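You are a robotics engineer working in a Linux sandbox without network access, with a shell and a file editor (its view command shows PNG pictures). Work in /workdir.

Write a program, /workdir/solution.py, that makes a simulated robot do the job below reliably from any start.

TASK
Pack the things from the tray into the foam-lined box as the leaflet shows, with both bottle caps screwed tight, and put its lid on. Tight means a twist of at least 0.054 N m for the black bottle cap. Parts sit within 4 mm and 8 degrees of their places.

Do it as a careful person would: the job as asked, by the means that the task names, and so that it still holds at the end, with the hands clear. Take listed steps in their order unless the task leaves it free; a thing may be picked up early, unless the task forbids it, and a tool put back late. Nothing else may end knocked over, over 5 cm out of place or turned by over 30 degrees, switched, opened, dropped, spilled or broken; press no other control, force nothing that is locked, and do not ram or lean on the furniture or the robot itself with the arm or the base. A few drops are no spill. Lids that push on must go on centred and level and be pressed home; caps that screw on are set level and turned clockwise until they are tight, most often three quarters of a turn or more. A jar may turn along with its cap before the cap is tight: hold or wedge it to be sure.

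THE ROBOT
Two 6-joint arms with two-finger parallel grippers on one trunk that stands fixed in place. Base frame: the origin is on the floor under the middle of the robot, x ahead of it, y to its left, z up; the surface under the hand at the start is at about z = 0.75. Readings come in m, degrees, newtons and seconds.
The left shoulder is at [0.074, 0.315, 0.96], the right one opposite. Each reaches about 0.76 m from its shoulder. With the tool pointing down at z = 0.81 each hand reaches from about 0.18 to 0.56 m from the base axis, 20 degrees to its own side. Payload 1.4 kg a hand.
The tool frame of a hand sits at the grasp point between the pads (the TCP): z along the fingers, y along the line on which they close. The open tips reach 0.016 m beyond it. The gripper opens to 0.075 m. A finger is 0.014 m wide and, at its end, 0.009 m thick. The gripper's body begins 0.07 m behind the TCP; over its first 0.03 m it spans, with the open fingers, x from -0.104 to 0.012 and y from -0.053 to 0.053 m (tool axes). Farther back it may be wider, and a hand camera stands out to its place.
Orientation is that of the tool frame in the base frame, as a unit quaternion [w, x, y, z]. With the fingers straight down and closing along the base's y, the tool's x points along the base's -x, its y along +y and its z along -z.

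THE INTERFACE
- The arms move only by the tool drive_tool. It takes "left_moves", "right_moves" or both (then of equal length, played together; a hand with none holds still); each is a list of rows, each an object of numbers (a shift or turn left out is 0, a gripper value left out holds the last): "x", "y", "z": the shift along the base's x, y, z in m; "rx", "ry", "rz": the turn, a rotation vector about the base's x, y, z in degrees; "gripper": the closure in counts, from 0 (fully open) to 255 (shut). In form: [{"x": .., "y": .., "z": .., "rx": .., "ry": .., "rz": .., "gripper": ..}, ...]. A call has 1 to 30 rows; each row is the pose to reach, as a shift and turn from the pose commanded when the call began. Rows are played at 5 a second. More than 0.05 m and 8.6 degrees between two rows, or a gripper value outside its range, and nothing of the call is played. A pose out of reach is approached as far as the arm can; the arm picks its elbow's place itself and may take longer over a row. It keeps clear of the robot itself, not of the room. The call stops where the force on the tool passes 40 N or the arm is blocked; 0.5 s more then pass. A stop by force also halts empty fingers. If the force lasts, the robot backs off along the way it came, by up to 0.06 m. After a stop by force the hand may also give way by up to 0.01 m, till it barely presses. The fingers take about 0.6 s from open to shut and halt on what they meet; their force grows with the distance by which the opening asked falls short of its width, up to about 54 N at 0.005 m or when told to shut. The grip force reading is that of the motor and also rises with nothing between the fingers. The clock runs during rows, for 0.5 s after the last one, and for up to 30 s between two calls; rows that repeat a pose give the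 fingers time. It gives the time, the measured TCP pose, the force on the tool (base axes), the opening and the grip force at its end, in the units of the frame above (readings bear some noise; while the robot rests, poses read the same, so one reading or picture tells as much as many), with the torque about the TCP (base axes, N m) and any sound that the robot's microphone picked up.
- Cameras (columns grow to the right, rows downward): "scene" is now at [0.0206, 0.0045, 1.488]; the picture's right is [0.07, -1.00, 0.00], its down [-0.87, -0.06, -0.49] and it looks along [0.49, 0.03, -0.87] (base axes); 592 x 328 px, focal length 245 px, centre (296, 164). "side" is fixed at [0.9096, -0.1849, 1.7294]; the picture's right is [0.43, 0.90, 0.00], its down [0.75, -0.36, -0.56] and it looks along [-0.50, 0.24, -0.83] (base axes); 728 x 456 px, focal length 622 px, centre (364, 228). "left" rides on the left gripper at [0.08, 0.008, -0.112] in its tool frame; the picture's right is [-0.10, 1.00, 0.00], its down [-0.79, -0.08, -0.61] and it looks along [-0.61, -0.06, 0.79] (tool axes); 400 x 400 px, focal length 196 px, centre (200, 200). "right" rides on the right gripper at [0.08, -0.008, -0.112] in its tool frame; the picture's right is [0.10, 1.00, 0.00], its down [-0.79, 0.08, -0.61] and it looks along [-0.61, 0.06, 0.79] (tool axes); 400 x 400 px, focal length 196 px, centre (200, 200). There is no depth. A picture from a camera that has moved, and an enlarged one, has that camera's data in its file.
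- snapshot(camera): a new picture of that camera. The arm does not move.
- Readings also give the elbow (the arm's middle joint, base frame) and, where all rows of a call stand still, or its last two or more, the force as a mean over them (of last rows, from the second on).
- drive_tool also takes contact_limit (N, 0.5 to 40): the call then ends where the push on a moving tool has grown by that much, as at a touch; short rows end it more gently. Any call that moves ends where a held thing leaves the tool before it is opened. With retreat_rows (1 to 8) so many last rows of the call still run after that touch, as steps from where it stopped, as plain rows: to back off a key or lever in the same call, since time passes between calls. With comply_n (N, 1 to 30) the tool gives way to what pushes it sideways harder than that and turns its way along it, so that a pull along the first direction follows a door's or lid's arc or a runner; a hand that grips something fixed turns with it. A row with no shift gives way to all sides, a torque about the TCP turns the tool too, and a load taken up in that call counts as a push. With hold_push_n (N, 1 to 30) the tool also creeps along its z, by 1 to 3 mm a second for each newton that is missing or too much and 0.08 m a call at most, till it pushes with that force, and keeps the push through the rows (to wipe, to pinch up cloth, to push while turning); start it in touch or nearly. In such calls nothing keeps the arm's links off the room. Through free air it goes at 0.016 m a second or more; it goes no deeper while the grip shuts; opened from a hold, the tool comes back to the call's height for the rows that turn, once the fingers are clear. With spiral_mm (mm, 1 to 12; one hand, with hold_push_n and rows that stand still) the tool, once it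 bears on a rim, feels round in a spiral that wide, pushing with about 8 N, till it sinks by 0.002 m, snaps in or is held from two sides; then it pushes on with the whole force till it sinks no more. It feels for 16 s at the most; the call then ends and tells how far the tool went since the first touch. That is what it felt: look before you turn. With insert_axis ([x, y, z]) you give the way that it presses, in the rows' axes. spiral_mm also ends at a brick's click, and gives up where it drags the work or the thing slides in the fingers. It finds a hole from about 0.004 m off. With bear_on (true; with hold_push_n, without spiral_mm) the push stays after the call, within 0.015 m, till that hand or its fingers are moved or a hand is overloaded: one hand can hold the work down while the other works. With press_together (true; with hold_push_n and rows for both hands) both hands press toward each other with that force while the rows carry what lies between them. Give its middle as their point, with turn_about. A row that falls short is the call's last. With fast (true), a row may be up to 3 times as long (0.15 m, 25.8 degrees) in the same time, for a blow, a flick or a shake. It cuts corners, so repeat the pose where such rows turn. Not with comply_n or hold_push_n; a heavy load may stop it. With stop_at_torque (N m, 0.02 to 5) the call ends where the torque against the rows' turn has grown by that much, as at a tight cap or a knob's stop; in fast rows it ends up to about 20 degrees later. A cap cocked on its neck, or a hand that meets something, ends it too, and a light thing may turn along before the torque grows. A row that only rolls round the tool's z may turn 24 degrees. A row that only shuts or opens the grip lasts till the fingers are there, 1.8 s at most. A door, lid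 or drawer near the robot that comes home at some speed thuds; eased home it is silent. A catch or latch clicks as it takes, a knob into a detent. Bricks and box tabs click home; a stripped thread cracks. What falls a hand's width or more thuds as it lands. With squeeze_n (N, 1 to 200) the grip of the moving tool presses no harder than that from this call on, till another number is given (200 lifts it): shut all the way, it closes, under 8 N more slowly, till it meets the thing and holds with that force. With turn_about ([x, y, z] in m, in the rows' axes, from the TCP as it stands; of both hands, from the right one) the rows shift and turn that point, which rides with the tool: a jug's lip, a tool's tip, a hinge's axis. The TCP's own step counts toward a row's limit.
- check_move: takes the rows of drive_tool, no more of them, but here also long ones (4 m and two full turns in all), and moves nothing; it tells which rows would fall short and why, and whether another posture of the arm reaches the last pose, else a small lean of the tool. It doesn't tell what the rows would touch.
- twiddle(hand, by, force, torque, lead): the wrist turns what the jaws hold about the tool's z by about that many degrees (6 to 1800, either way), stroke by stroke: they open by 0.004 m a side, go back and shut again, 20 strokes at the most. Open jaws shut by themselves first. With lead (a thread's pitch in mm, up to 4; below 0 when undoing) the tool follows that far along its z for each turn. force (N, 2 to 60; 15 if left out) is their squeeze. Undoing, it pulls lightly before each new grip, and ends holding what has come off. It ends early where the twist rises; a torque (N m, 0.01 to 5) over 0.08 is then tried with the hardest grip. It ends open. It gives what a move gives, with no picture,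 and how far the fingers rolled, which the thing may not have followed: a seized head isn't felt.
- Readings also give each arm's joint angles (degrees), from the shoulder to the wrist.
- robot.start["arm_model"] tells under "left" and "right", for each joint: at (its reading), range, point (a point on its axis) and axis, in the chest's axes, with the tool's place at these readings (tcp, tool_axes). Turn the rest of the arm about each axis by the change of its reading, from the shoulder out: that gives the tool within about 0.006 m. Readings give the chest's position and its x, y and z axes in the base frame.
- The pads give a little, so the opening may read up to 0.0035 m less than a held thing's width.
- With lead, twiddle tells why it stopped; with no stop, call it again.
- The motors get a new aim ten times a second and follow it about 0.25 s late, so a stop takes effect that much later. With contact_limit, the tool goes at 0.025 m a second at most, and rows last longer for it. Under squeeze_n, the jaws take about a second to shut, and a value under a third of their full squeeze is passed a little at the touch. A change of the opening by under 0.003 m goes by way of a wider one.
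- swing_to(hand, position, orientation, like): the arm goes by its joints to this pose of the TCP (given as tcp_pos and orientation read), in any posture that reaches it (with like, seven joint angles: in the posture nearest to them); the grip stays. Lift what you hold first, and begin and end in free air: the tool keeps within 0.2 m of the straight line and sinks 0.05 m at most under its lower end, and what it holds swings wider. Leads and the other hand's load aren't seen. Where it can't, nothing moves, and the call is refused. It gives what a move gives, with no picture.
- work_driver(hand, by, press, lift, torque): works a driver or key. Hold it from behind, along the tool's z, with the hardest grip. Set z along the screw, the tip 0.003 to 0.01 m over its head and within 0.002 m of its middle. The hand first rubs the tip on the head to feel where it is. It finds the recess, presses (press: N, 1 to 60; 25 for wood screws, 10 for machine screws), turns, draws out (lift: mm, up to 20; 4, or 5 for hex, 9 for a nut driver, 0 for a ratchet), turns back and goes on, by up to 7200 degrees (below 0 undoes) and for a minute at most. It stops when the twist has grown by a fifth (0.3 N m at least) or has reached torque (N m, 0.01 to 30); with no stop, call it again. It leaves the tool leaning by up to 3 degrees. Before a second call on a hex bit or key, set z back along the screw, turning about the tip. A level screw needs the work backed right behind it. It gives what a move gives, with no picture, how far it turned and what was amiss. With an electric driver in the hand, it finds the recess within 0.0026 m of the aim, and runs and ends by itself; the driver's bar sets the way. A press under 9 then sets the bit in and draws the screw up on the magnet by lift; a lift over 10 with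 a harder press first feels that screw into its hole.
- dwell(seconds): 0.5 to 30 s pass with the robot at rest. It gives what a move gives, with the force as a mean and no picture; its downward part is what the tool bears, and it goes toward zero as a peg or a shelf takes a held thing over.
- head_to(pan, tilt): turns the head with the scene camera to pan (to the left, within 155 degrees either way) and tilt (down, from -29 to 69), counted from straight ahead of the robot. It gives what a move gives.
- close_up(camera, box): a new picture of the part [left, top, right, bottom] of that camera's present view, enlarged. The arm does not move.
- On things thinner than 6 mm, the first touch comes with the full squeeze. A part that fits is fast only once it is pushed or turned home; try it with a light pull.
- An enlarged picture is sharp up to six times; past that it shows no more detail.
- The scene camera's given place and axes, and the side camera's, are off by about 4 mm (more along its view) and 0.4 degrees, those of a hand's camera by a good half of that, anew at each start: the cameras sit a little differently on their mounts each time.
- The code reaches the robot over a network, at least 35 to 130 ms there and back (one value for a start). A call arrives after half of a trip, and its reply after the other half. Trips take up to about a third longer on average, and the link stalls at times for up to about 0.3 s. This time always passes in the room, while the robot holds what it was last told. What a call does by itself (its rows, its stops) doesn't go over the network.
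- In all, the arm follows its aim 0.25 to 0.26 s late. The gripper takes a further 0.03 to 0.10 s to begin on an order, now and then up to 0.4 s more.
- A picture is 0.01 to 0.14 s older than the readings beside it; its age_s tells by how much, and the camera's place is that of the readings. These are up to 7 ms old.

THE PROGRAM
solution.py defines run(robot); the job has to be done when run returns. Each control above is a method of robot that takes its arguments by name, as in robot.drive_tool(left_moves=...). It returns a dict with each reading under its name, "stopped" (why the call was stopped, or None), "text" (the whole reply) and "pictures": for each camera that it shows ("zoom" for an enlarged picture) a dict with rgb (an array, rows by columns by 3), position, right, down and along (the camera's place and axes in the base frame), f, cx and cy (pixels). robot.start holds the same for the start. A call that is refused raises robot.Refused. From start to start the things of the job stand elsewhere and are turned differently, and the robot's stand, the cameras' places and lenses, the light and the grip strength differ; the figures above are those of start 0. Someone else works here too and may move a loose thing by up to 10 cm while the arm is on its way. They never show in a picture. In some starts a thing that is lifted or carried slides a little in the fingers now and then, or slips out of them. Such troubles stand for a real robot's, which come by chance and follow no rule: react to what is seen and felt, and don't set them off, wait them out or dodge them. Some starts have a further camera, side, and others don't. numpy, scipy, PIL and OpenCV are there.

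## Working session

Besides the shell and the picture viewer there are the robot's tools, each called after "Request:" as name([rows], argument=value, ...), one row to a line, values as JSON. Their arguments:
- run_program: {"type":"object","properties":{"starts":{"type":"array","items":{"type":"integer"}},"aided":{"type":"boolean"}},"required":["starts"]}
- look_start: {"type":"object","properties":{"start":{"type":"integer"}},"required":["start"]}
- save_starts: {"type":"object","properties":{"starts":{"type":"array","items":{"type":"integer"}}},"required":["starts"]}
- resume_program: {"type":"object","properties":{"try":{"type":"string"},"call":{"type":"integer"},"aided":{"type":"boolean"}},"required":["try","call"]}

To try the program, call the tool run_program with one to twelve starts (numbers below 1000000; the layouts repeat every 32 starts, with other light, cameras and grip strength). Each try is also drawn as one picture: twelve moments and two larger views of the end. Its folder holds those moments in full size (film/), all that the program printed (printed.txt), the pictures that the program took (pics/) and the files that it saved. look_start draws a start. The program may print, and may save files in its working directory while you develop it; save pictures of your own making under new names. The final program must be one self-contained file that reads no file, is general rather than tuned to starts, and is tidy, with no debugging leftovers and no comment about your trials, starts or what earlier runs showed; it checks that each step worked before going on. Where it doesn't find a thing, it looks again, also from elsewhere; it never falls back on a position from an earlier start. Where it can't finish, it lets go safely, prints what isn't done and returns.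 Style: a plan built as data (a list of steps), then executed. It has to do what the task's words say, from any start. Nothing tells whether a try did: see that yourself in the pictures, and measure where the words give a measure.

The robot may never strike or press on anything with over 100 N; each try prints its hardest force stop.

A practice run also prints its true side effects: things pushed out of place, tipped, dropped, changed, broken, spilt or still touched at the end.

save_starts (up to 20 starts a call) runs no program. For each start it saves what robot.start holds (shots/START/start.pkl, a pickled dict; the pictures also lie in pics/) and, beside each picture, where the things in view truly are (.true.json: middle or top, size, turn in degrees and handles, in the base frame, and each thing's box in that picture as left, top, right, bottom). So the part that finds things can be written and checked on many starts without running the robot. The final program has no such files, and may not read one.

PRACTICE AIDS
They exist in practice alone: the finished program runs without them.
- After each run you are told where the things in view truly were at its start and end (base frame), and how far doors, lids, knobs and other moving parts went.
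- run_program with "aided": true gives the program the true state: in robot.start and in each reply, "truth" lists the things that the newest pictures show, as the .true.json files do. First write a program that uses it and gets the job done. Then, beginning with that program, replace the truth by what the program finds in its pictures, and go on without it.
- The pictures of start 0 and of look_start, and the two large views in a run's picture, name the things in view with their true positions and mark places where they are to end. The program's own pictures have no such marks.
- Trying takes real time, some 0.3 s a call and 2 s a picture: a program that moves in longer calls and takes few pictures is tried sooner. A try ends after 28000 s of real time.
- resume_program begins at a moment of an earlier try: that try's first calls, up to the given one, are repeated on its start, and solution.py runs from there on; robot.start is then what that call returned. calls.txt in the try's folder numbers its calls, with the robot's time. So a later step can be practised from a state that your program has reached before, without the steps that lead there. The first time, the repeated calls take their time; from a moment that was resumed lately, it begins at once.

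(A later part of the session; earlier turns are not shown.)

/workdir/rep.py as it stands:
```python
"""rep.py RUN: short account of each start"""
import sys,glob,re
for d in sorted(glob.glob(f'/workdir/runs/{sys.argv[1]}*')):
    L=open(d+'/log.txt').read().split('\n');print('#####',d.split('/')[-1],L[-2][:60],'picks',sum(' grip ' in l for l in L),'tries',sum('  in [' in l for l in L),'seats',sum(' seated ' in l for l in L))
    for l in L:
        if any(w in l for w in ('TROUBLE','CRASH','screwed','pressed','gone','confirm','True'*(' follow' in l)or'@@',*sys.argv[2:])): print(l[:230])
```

Request:
run_program(starts=[115,116,120,124,125,126,130,131,141,145])

```text
start 115: the program ran to its end; ended at 2855 s after 1073 calls; force stops 0; side effects: none; picture: runs/034_start115/film.png
truly, at the start (base frame, m): foam-lined travel box middle [0.417, -0.065, 0.795], turned -81.0 degrees; brown bath oil bottle middle [0.443, 0.144, 0.785], turned 58.0 degrees; teal mouthwash bottle middle [0.385, 0.325, 0.785], turned 43.0 degrees; blue travel battery middle [0.695, 0.329, 0.783], turned -85.0 degrees; blue travel battery middle [0.569, 0.153, 0.787], turned 152.0 degrees; pink soap carton middle [0.479, 0.303, 0.782], turned 47.0 degrees; black travel adaptor middle [0.606, 0.469, 0.781], turned -16.0 degrees; white mat heater middle [0.553, 0.278, 0.79], turned 102.0 degrees; orange cube charger middle [0.495, 0.23, 0.782], turned -90.0 degrees; white cable reel middle [0.712, 0.241, 0.78], turned 106.0 degrees; red cable reel middle [0.437, 0.238, 0.784], turned 19.0 degrees; white shower gel tube middle [0.561, 0.218, 0.792], turned 87.0 degrees; green hand cream tube middle [0.431, 0.365, 0.792], turned -90.0 degrees; yellow plaster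 carton middle [0.372, 0.388, 0.779], turned -119.0 degrees; purple cotton bud carton middle [0.49, 0.132, 0.79], turned 85.0 degrees; beige thread carton middle [0.431, 0.298, 0.777], turned -90.0 degrees
truly, at the end (base frame, m): foam-lined travel box middle [0.417, -0.065, 0.795], turned -81.0 degrees; brown bath oil bottle middle [0.36, -0.056, 0.791], turned 98.0 degrees; teal mouthwash bottle middle [0.366, -0.09, 0.791], turned -81.0 degrees; blue travel battery middle [0.695, 0.329, 0.783], turned -85.0 degrees; blue travel battery middle [0.569, 0.153, 0.787], turned 152.0 degrees; pink soap carton middle [0.479, 0.303, 0.782], turned 47.0 degrees; black travel adaptor middle [0.606, 0.469, 0.781], turned -16.0 degrees; white mat heater middle [0.553, 0.278, 0.79], turned 102.0 degrees; orange cube charger middle [0.495, 0.23, 0.782], turned -90.0 degrees; white cable reel middle [0.712, 0.241, 0.78], turned 106.0 degrees; red cable reel middle [0.437, 0.238, 0.784], turned 19.0 degrees; white shower gel tube middle [0.561, 0.218, 0.792], turned 87.0 degrees; green hand cream tube middle [0.431, 0.365, 0.792], turned -90.0 degrees; yellow plaster carton middle [0.372, 0.388, 0.779], turned -119.0 degrees; purple cotton bud carton middle [0.49, 0.132, 0.79], turned 85.0 degrees; beige thread carton middle [0.431, 0.298, 0.777], turned -90.0 degrees
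Trouble in "screw on the teal bottle's cap": the cap is not on its bottle
Trouble in "screw on the teal bottle's cap": not found: cap
Trouble in "screw on the teal bottle's cap": not found: cap
Trouble in "screw on the teal bottle's cap": not found: cap
Trouble in "screw on the teal bottle's cap": not found: cap
Trouble in "screw on the teal bottle's cap": not found: cap
Trouble in "screw on the teal bottle's cap": not found: cap
Trouble in "screw on the teal bottle's cap": not found: cap
Trouble in "screw on the teal bottle's cap": not found: cap
Not done: screw on the teal bottle's cap; screw on the brown bottle's cap; pack the soap and the batteries; pack the plugs; pack the reels; pack the tubes; pack the cartons; check the box and put the lid on; take the hands away

start 116: the program ran to its end; ended at 1990 s after 1043 calls; force stops 0; side effects: none; picture: runs/034_start116/film.png
truly, at the start (base frame, m): foam-lined travel box middle [0.46, -0.008, 0.795], turned -91.0 degrees; brown bath oil bottle middle [0.418, 0.256, 0.785], turned 82.0 degrees; teal mouthwash bottle middle [0.486, 0.437, 0.785], turned 78.0 degrees; blue travel battery middle [0.673, 0.385, 0.787], turned -90.0 degrees; blue travel battery middle [0.673, 0.245, 0.787], turned -90.0 degrees; pink soap carton middle [0.495, 0.363, 0.782], turned 179.0 degrees; black travel adaptor middle [0.6, 0.545, 0.781], turned 105.0 degrees; white mat heater middle [0.766, 0.304, 0.786], turned -64.0 degrees; orange cube charger middle [0.394, 0.441, 0.782], turned 8.0 degrees; white cable reel middle [0.753, 0.175, 0.78], turned -75.0 degrees; red cable reel middle [0.548, 0.364, 0.784], turned -161.0 degrees; white shower gel tube middle [0.494, 0.23, 0.792], turned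 -1.0 degrees; green hand cream tube middle [0.391, 0.3, 0.792], turned 34.0 degrees; yellow plaster carton middle [0.468, 0.325, 0.779], turned 20.0 degrees; purple cotton bud carton middle [0.542, 0.196, 0.79], turned -26.0 degrees; beige thread carton middle [0.454, 0.2, 0.777], turned 92.0 degrees
truly, at the end (base frame, m): foam-lined travel box middle [0.458, -0.007, 0.795], turned -90.0 degrees; brown bath oil bottle middle [0.404, 0.012, 0.791], turned 93.0 degrees; teal mouthwash bottle middle [0.404, -0.025, 0.791], turned 91.0 degrees; blue travel battery middle [0.519, 0.07, 0.793], turned -90.0 degrees; blue travel battery middle [0.518, -0.083, 0.793], turned -90.0 degrees; pink soap carton middle [0.519, -0.008, 0.788], turned 90.0 degrees; black travel adaptor middle [0.464, 0.092, 0.791], turned 90.0 degrees; white mat heater middle [0.463, 0.027, 0.796], turned -90.0 degrees; orange cube charger middle [0.463, -0.022, 0.788], turned -90.0 degrees; white cable reel middle [0.753, 0.175, 0.78], turned -75.0 degrees; red cable reel middle [0.463, -0.114, 0.79], turned 89.0 degrees; white shower gel tube middle [0.497, 0.229, 0.792], turned -1.0 degrees; green hand cream tube middle [0.395, 0.298, 0.792], turned 35.0 degrees; yellow plaster carton middle [0.472, 0.324, 0.779], turned 20.0 degrees; purple cotton bud carton middle [0.546, 0.196, 0.79], turned -25.0 degrees; beige thread carton middle [0.458, 0.199, 0.777], turned 93.0 degrees
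Trouble in "pack the plugs": the heater does not go into its place
Trouble in "pack the reels": no way was found to pack the white reel
Trouble in "pack the reels": no way was found to pack the white reel
Trouble in "pack the reels": no way was found to pack the white reel
Trouble in "pack the reels": no way was found to pack the white reel
Trouble in "pack the reels": no way was found to pack the white reel
Trouble in "pack the reels": no way was found to pack the white reel
Trouble in "pack the reels": no way was found to pack the white reel
Trouble in "pack the reels": no way was found to pack the white reel
Trouble in "pack the reels": no way was found to pack the white reel
Not done: pack the reels; pack the tubes; pack the cartons; check the box and put the lid on; take the hands away

start 120: the program ran to its end; ended at 1484 s after 939 calls; force stops 0; side effects: none; picture: runs/034_start120/film.png
truly, at the start (base frame, m): foam-lined travel box middle [0.452, 0.04, 0.795], turned -91.0 degrees; brown bath oil bottle middle [0.409, 0.328, 0.785], turned 55.0 degrees; teal mouthwash bottle middle [0.537, 0.241, 0.785], turned 60.0 degrees; blue travel battery middle [0.623, 0.435, 0.787], turned -90.0 degrees; blue travel battery middle [0.707, 0.288, 0.783], turned -97.0 degrees; pink soap carton middle [0.495, 0.395, 0.782], turned -90.0 degrees; black travel adaptor middle [0.559, 0.46, 0.785], turned -90.0 degrees; white mat heater middle [0.559, 0.365, 0.79], turned -90.0 degrees; orange cube charger middle [0.539, 0.303, 0.782], turned -95.0 degrees; white cable reel middle [0.622, 0.345, 0.784], turned -20.0 degrees; red cable reel middle [0.48, 0.337, 0.784], turned -138.0 degrees; white shower gel tube middle [0.431, 0.265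, 0.792], turned -90.0 degrees; green hand cream tube middle [0.431, 0.465, 0.792], turned -90.0 degrees; yellow plaster carton middle [0.367, 0.332, 0.779], turned -90.0 degrees; purple cotton bud carton middle [0.628, 0.261, 0.79], turned 138.0 degrees; beige thread carton middle [0.402, 0.394, 0.777], turned -40.0 degrees
truly, at the end (base frame, m): foam-lined travel box middle [0.452, 0.04, 0.795], turned -91.0 degrees; brown bath oil bottle middle [0.397, 0.059, 0.791], turned -89.0 degrees; teal mouthwash bottle middle [0.397, 0.023, 0.791], turned -88.0 degrees; blue travel battery middle [0.513, 0.117, 0.793], turned 89.0 degrees; blue travel battery middle [0.513, -0.036, 0.793], turned -91.0 degrees; pink soap carton middle [0.512, 0.039, 0.788], turned -91.0 degrees; black travel adaptor middle [0.458, 0.139, 0.791], turned -91.0 degrees; white mat heater middle [0.457, 0.074, 0.796], turned 89.0 degrees; orange cube charger middle [0.456, 0.023, 0.788], turned -91.0 degrees; white cable reel middle [0.456, -0.018, 0.79], turned -92.0 degrees; red cable reel middle [0.455, -0.066, 0.79], turned 89.0 degrees; white shower gel tube middle [0.398, 0.098, 0.798], turned -91.0 degrees; green hand cream tube middle [0.396, -0.015, 0.798], turned 89.0 degrees; yellow plaster carton middle [0.398, 0.146, 0.785], turned -91.0 degrees; purple cotton bud carton middle [0.396, -0.049, 0.796], turned 89.0 degrees; beige thread carton middle [0.395, -0.079, 0.783], turned -1.0 degrees
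Trouble in "screw on the brown bottle's cap": the cap is not where it was
Trouble in "pack the soap and the batteries": the battery does not go into its place
The box is packed and closed.

start 124: the program ran to its end; ended at 1926 s after 1120 calls; force stops 0; side effects: none; picture: runs/034_start124/film.png
truly, at the start (base frame, m): foam-lined travel box middle [0.414, 0.05, 0.795], turned -88.0 degrees; brown bath oil bottle middle [0.39, 0.481, 0.785], turned 80.0 degrees; teal mouthwash bottle middle [0.395, 0.346, 0.785], turned -12.0 degrees; blue travel battery middle [0.623, 0.435, 0.787], turned -90.0 degrees; blue travel battery middle [0.623, 0.295, 0.787], turned -90.0 degrees; pink soap carton middle [0.346, 0.472, 0.782], turned 93.0 degrees; black travel adaptor middle [0.615, 0.573, 0.781], turned 99.0 degrees; white mat heater middle [0.719, 0.292, 0.786], turned 49.0 degrees; orange cube charger middle [0.345, 0.306, 0.782], turned -90.0 degrees; white cable reel middle [0.559, 0.27, 0.784], turned -90.0 degrees; red cable reel middle [0.578, 0.385, 0.784], turned -36.0 degrees; white shower gel tube middle [0.532, 0.394, 0.792], turned -96.0 degrees; green hand cream tube middle [0.535, 0.481, 0.792], turned 137.0 degrees; yellow plaster carton middle [0.447, 0.399, 0.779], turned 130.0 degrees; purple cotton bud carton middle [0.452, 0.342, 0.79], turned 73.0 degrees; beige thread carton middle [0.504, 0.291, 0.777], turned -179.0 degrees
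truly, at the end (base frame, m): foam-lined travel box middle [0.414, 0.05, 0.795], turned -88.0 degrees; brown bath oil bottle middle [0.359, 0.066, 0.791], turned -88.0 degrees; teal mouthwash bottle middle [0.36, 0.029, 0.791], turned -88.0 degrees; blue travel battery middle [0.474, 0.129, 0.793], turned 92.0 degrees; blue travel battery middle [0.478, -0.025, 0.793], turned -88.0 degrees; pink soap carton middle [0.475, 0.05, 0.788], turned 91.0 degrees; black travel adaptor middle [0.417, 0.148, 0.791], turned 91.0 degrees; white mat heater middle [0.419, 0.083, 0.796], turned -88.0 degrees; orange cube charger middle [0.42, 0.035, 0.788], turned 92.0 degrees; white cable reel middle [0.421, -0.007, 0.79], turned -90.0 degrees; red cable reel middle [0.423, -0.057, 0.79], turned -88.0 degrees; white shower gel tube middle [0.357, 0.106, 0.798], turned 91.0 degrees; green hand cream tube middle [0.361, -0.008, 0.798], turned 91.0 degrees; yellow plaster carton middle [0.357, 0.154, 0.785], turned 91.0 degrees; purple cotton bud carton middle [0.363, -0.041, 0.796], turned -88.0 degrees; beige thread carton middle [0.363, -0.071, 0.783], turned 91.0 degrees
Trouble in "find the parts": not found: cap, cap
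Trouble in "pack the cartons": the cotton buds does not go into its place
The box is packed and closed.

start 125: the program ran to its end; ended at 2321 s after 1326 calls; force stops 0; side effects: none; picture: runs/034_start125/film.png
truly, at the start (base frame, m): foam-lined travel box middle [0.441, -0.084, 0.795], turned 95.0 degrees; brown bath oil bottle middle [0.442, 0.191, 0.785], turned -65.0 degrees; teal mouthwash bottle middle [0.495, 0.183, 0.785], turned 149.0 degrees; blue travel battery middle [0.623, 0.335, 0.787], turned -90.0 degrees; blue travel battery middle [0.692, 0.148, 0.783], turned 96.0 degrees; pink soap carton middle [0.514, 0.365, 0.782], turned -142.0 degrees; black travel adaptor middle [0.621, 0.488, 0.781], turned -159.0 degrees; white mat heater middle [0.559, 0.265, 0.79], turned -90.0 degrees; orange cube charger middle [0.641, 0.136, 0.782], turned -15.0 degrees; white cable reel middle [0.705, 0.242, 0.78], turned -112.0 degrees; red cable reel middle [0.608, 0.242, 0.784], turned -166.0 degrees; white shower gel tube middle [0.543, 0.133, 0.792], turned -11.0 degrees; green hand cream tube middle [0.575, 0.365, 0.792], turned -59.0 degrees; yellow plaster carton middle [0.448, 0.354, 0.779], turned 133.0 degrees; purple cotton bud carton middle [0.473, 0.138, 0.79], turned 73.0 degrees; beige thread carton middle [0.5, 0.24, 0.777], turned 103.0 degrees
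truly, at the end (base frame, m): foam-lined travel box middle [0.441, -0.084, 0.795], turned 95.0 degrees; brown bath oil bottle middle [0.497, -0.098, 0.791], turned -84.0 degrees; teal mouthwash bottle middle [0.494, -0.062, 0.791], turned -85.0 degrees; blue travel battery middle [0.385, -0.166, 0.793], turned 95.0 degrees; blue travel battery middle [0.373, -0.011, 0.793], turned -85.0 degrees; pink soap carton middle [0.38, -0.089, 0.788], turned 95.0 degrees; black travel adaptor middle [0.444, -0.182, 0.791], turned 95.0 degrees; white mat heater middle [0.439, -0.118, 0.796], turned -85.0 degrees; orange cube charger middle [0.434, -0.069, 0.788], turned -85.0 degrees; white cable reel middle [0.431, -0.027, 0.79], turned 94.0 degrees; red cable reel middle [0.428, 0.022, 0.79], turned 95.0 degrees; white shower gel tube middle [0.501, -0.138, 0.798], turned -85.0 degrees; green hand cream tube middle [0.491, -0.023, 0.798], turned -85.0 degrees; yellow plaster carton middle [0.505, -0.184, 0.785], turned -85.0 degrees; purple cotton bud carton middle [0.489, 0.01, 0.796], turned 94.0 degrees; beige thread carton middle [0.5, 0.239, 0.777], turned 103.0 degrees
Trouble in "pack the bottles": the brown bottle does not go into its place
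Trouble in "pack the cartons": no way was found to pack the thread
Trouble in "pack the cartons": no way was found to pack the thread
Trouble in "pack the cartons": no way was found to pack the thread
Trouble in "pack the cartons": no way was found to pack the thread
Trouble in "pack the cartons": no way was found to pack the thread
Trouble in "pack the cartons": no way was found to pack the thread
Trouble in "pack the cartons": no way was found to pack the thread
Trouble in "pack the cartons": no way was found to pack the thread
Trouble in "pack the cartons": no way was found to pack the thread
Not done: pack the cartons; check the box and put the lid on; take the hands away

start 126: the program ran to its end; ended at 1563 s after 1042 calls; force stops 0; side effects: none; picture: runs/034_start126/film.png
truly, at the start (base frame, m): foam-lined travel box middle [0.458, -0.047, 0.795], turned -92.0 degrees; brown bath oil bottle middle [0.525, 0.238, 0.785], turned -177.0 degrees; teal mouthwash bottle middle [0.614, 0.205, 0.785], turned 126.0 degrees; blue travel battery middle [0.673, 0.335, 0.787], turned -90.0 degrees; blue travel battery middle [0.759, 0.284, 0.783], turned 123.0 degrees; pink soap carton middle [0.535, 0.35, 0.782], turned -133.0 degrees; black travel adaptor middle [0.609, 0.36, 0.785], turned -90.0 degrees; white mat heater middle [0.609, 0.265, 0.79], turned -90.0 degrees; orange cube charger middle [0.475, 0.393, 0.782], turned -99.0 degrees; white cable reel middle [0.77, 0.17, 0.78], turned -1.0 degrees; red cable reel middle [0.399, 0.4, 0.784], turned 5.0 degrees; white shower gel tube middle [0.462, 0.186, 0.792], turned -64.0 degrees; green hand cream tube middle [0.396, 0.289, 0.792], turned -59.0 degrees; yellow plaster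 carton middle [0.4, 0.219, 0.779], turned -84.0 degrees; purple cotton bud carton middle [0.523, 0.148, 0.79], turned 117.0 degrees; beige thread carton middle [0.449, 0.321, 0.777], turned 82.0 degrees
truly, at the end (base frame, m): foam-lined travel box middle [0.458, -0.047, 0.795], turned -92.0 degrees; brown bath oil bottle middle [0.404, -0.029, 0.791], turned 89.0 degrees; teal mouthwash bottle middle [0.402, -0.065, 0.791], turned 88.0 degrees; blue travel battery middle [0.521, 0.028, 0.793], turned -92.0 degrees; blue travel battery middle [0.518, -0.125, 0.793], turned 88.0 degrees; pink soap carton middle [0.518, -0.048, 0.788], turned -92.0 degrees; black travel adaptor middle [0.466, 0.051, 0.791], turned -91.0 degrees; white mat heater middle [0.464, -0.015, 0.796], turned 88.0 degrees; orange cube charger middle [0.463, -0.063, 0.788], turned 89.0 degrees; white cable reel middle [0.461, -0.106, 0.79], turned 89.0 degrees; red cable reel middle [0.461, -0.153, 0.79], turned -92.0 degrees; white shower gel tube middle [0.404, 0.013, 0.798], turned -92.0 degrees; green hand cream tube middle [0.401, -0.101, 0.798], turned -92.0 degrees; yellow plaster carton middle [0.406, 0.059, 0.785], turned 88.0 degrees; purple cotton bud carton middle [0.401, -0.135, 0.796], turned -92.0 degrees; beige thread carton middle [0.4, -0.165, 0.783], turned 88.0 degrees
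Trouble in "screw on the brown bottle's cap": the cap does not go into its place
The box is packed and closed.

start 130: the program ran to its end; ended at 2598 s after 1560 calls; force stops 0; side effects: none; picture: runs/034_start130/film.png
truly, at the start (base frame, m): foam-lined travel box middle [0.477, -0.111, 0.795], turned -89.0 degrees; brown bath oil bottle middle [0.528, 0.228, 0.785], turned -78.0 degrees; teal mouthwash bottle middle [0.41, 0.132, 0.785], turned -36.0 degrees; blue travel battery middle [0.673, 0.285, 0.787], turned -90.0 degrees; blue travel battery middle [0.658, 0.123, 0.787], turned -108.0 degrees; pink soap carton middle [0.41, 0.346, 0.782], turned 169.0 degrees; black travel adaptor middle [0.609, 0.31, 0.785], turned -90.0 degrees; white mat heater middle [0.766, 0.169, 0.786], turned -51.0 degrees; orange cube charger middle [0.553, 0.153, 0.782], turned 10.0 degrees; white cable reel middle [0.609, 0.12, 0.784], turned -90.0 degrees; red cable reel middle [0.563, 0.341, 0.784], turned 0.0 degrees; white shower gel tube middle [0.539, 0.297, 0.792], turned 16.0 degrees; green hand cream tube middle [0.599, 0.234, 0.792], turned 66.0 degrees; yellow plaster carton middle [0.488, 0.174, 0.779], turned -121.0 degrees; purple cotton bud carton middle [0.545, 0.115, 0.79], turned -90.0 degrees; beige thread carton middle [0.481, 0.248, 0.777], turned -90.0 degrees
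truly, at the end (base frame, m): foam-lined travel box middle [0.477, -0.111, 0.795], turned -89.0 degrees; brown bath oil bottle middle [0.422, -0.095, 0.791], turned -88.0 degrees; blue travel battery middle [0.536, -0.032, 0.793], turned -89.0 degrees; blue travel battery middle [0.541, -0.188, 0.793], turned -89.0 degrees; pink soap carton middle [0.537, -0.11, 0.788], turned 91.0 degrees; black travel adaptor middle [0.481, -0.012, 0.791], turned -90.0 degrees; white mat heater middle [0.481, -0.079, 0.796], turned -89.0 degrees; orange cube charger middle [0.482, -0.126, 0.788], turned -89.0 degrees; white cable reel middle [0.483, -0.17, 0.79], turned 92.0 degrees; white shower gel tube middle [0.421, -0.054, 0.798], turned -89.0 degrees; yellow plaster carton middle [0.421, -0.007, 0.785], turned -89.0 degrees; purple cotton bud carton middle [0.424, -0.202, 0.796], turned -89.0 degrees; travel box lid middle [0.477, -0.111, 0.838], turned -89.0 degrees; red switch of the socket block middle [0.48, 0.555, 0.778], turned to -12.0 degrees (shut -12.0, open 12.0)
truly, parts that move: red switch of the socket block turns from -12 (shut) to 12 (open) degrees: -12 at the start, -12 to -12 on the way, -12 at the end
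Trouble in "screw on the brown bottle's cap": the cap does not go into its place
Trouble in "screw on the brown bottle's cap": the cap does not go into its place
Trouble in "pack the soap and the batteries": the white reel is not where it was
Trouble in "pack the plugs": the heater does not go into its place
The box is packed and closed.

start 131: the program ran to its end; ended at 1961 s after 1229 calls; force stops 0; side effects: none; picture: runs/034_start131/film.png
truly, at the start (base frame, m): foam-lined travel box middle [0.433, -0.152, 0.795], turned -90.0 degrees; brown bath oil bottle middle [0.413, 0.141, 0.785], turned 171.0 degrees; teal mouthwash bottle middle [0.626, 0.155, 0.785], turned -15.0 degrees; blue travel battery middle [0.623, 0.235, 0.787], turned -90.0 degrees; blue travel battery middle [0.695, 0.138, 0.783], turned -79.0 degrees; pink soap carton middle [0.466, 0.131, 0.782], turned -30.0 degrees; black travel adaptor middle [0.558, 0.394, 0.781], turned 164.0 degrees; white mat heater middle [0.572, 0.141, 0.79], turned -82.0 degrees; orange cube charger middle [0.62, 0.107, 0.782], turned 68.0 degrees; white cable reel middle [0.53, 0.054, 0.784], turned 149.0 degrees; red cable reel middle [0.564, 0.217, 0.784], turned 48.0 degrees; white shower gel tube middle [0.47, 0.083, 0.792], turned -64.0 degrees; green hand cream tube middle [0.638, 0.032, 0.792], turned 149.0 degrees; yellow plaster carton middle [0.348, 0.141, 0.779], turned 60.0 degrees; purple cotton bud carton middle [0.447, 0.178, 0.79], turned 87.0 degrees; beige thread carton middle [0.41, 0.213, 0.777], turned -162.0 degrees
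truly, at the end (base frame, m): foam-lined travel box middle [0.433, -0.152, 0.795], turned -90.0 degrees; brown bath oil bottle middle [0.379, -0.135, 0.791], turned 91.0 degrees; teal mouthwash bottle middle [0.378, -0.171, 0.791], turned 91.0 degrees; blue travel battery middle [0.494, -0.075, 0.793], turned -90.0 degrees; blue travel battery middle [0.495, -0.229, 0.793], turned -90.0 degrees; pink soap carton middle [0.493, -0.152, 0.788], turned 90.0 degrees; black travel adaptor middle [0.439, -0.055, 0.791], turned 90.0 degrees; white mat heater middle [0.439, -0.119, 0.796], turned -89.0 degrees; orange cube charger middle [0.437, -0.167, 0.788], turned -90.0 degrees; white cable reel middle [0.439, -0.211, 0.79], turned 90.0 degrees; red cable reel middle [0.439, -0.26, 0.79], turned 90.0 degrees; white shower gel tube middle [0.377, -0.094, 0.798], turned -88.0 degrees; green hand cream tube middle [0.378, -0.208, 0.798], turned -91.0 degrees; yellow plaster carton middle [0.378, -0.047, 0.785], turned -90.0 degrees; purple cotton bud carton middle [0.379, -0.243, 0.796], turned 90.0 degrees; beige thread carton middle [0.378, -0.271, 0.783], turned -180.0 degrees
Trouble in "screw on the brown bottle's cap": the cap does not go into its place
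Trouble in "pack the cartons": the cotton buds does not go into its place
The box is packed and closed.

start 141: the program ran to its end; ended at 1277 s after 832 calls; force stops 0; side effects: none; picture: runs/034_start141/film.png
truly, at the start (base frame, m): foam-lined travel box middle [0.389, -0.054, 0.795], turned -95.0 degrees; brown bath oil bottle middle [0.375, 0.249, 0.785], turned 157.0 degrees; teal mouthwash bottle middle [0.32, 0.302, 0.785], turned -92.0 degrees; blue travel battery middle [0.577, 0.328, 0.787], turned -92.0 degrees; blue travel battery middle [0.663, 0.155, 0.783], turned -88.0 degrees; pink soap carton middle [0.418, 0.297, 0.782], turned -92.0 degrees; black travel adaptor middle [0.514, 0.356, 0.785], turned -92.0 degrees; white mat heater middle [0.51, 0.261, 0.79], turned -92.0 degrees; orange cube charger middle [0.528, 0.155, 0.782], turned -108.0 degrees; white cable reel middle [0.664, 0.266, 0.78], turned 57.0 degrees; red cable reel middle [0.333, 0.253, 0.784], turned -93.0 degrees; white shower gel tube middle [0.555, 0.203, 0.792], turned -139.0 degrees; green hand cream tube middle [0.369, 0.367, 0.792], turned 156.0 degrees; yellow plaster carton middle [0.403, 0.163, 0.779], turned -12.0 degrees; purple cotton bud carton middle [0.455, 0.186, 0.79], turned -43.0 degrees; beige thread carton middle [0.333, 0.151, 0.777], turned 87.0 degrees
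truly, at the end (base frame, m): foam-lined travel box middle [0.389, -0.054, 0.795], turned -95.0 degrees; brown bath oil bottle middle [0.336, -0.031, 0.791], turned 86.0 degrees; teal mouthwash bottle middle [0.334, -0.068, 0.791], turned 86.0 degrees; blue travel battery middle [0.457, 0.017, 0.793], turned 85.0 degrees; blue travel battery middle [0.444, -0.135, 0.793], turned -95.0 degrees; pink soap carton middle [0.45, -0.059, 0.788], turned -95.0 degrees; black travel adaptor middle [0.402, 0.044, 0.791], turned -94.0 degrees; white mat heater middle [0.396, -0.021, 0.796], turned 85.0 degrees; orange cube charger middle [0.392, -0.07, 0.788], turned 85.0 degrees; white cable reel middle [0.389, -0.113, 0.79], turned 86.0 degrees; red cable reel middle [0.386, -0.161, 0.79], turned -95.0 degrees; white shower gel tube middle [0.34, 0.009, 0.798], turned 85.0 degrees; green hand cream tube middle [0.33, -0.105, 0.798], turned 86.0 degrees; yellow plaster carton middle [0.344, 0.055, 0.785], turned -95.0 degrees; purple cotton bud carton middle [0.327, -0.139, 0.796], turned -95.0 degrees; beige thread carton middle [0.325, -0.169, 0.783], turned -95.0 degrees
The box is packed and closed.

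start 145: the program ran to its end; ended at 1339 s after 855 calls; force stops 0; side effects: none; picture: runs/034_start145/film.png
truly, at the start (base frame, m): foam-lined travel box middle [0.351, -0.06, 0.795], turned -89.0 degrees; brown bath oil bottle middle [0.377, 0.274, 0.785], turned 164.0 degrees; teal mouthwash bottle middle [0.444, 0.368, 0.785], turned 69.0 degrees; blue travel battery middle [0.523, 0.335, 0.787], turned -90.0 degrees; blue travel battery middle [0.523, 0.195, 0.787], turned -90.0 degrees; pink soap carton middle [0.316, 0.348, 0.782], turned 95.0 degrees; black travel adaptor middle [0.51, 0.481, 0.781], turned -1.0 degrees; white mat heater middle [0.615, 0.265, 0.786], turned -170.0 degrees; orange cube charger middle [0.395, 0.23, 0.782], turned -90.0 degrees; white cable reel middle [0.595, 0.147, 0.78], turned -174.0 degrees; red cable reel middle [0.31, 0.282, 0.784], turned 107.0 degrees; white shower gel tube middle [0.472, 0.275, 0.792], turned 176.0 degrees; green hand cream tube middle [0.357, 0.355, 0.792], turned 107.0 degrees; yellow plaster carton middle [0.465, 0.171, 0.779], turned -147.0 degrees; purple cotton bud carton middle [0.286, 0.171, 0.79], turned -4.0 degrees; beige thread carton middle [0.275, 0.355, 0.777], turned 95.0 degrees
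truly, at the end (base frame, m): foam-lined travel box middle [0.351, -0.061, 0.795], turned -89.0 degrees; brown bath oil bottle middle [0.297, -0.043, 0.791], turned 91.0 degrees; teal mouthwash bottle middle [0.297, -0.08, 0.791], turned 94.0 degrees; blue travel battery middle [0.41, 0.017, 0.793], turned 91.0 degrees; blue travel battery middle [0.415, -0.135, 0.793], turned -89.0 degrees; pink soap carton middle [0.413, -0.059, 0.788], turned 91.0 degrees; black travel adaptor middle [0.354, 0.038, 0.791], turned -88.0 degrees; white mat heater middle [0.356, -0.028, 0.796], turned 91.0 degrees; orange cube charger middle [0.357, -0.076, 0.788], turned 91.0 degrees; white cable reel middle [0.358, -0.118, 0.79], turned 91.0 degrees; red cable reel middle [0.358, -0.168, 0.79], turned 91.0 degrees; white shower gel tube middle [0.296, -0.004, 0.798], turned 93.0 degrees; green hand cream tube middle [0.297, -0.118, 0.798], turned 92.0 degrees; yellow plaster carton middle [0.293, 0.044, 0.785], turned 91.0 degrees; purple cotton bud carton middle [0.298, -0.153, 0.796], turned -89.0 degrees; beige thread carton middle [0.299, -0.181, 0.783], turned -179.0 degrees
Trouble in "pack the tubes": the white tube does not go into its place
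The box is packed and closed.
```

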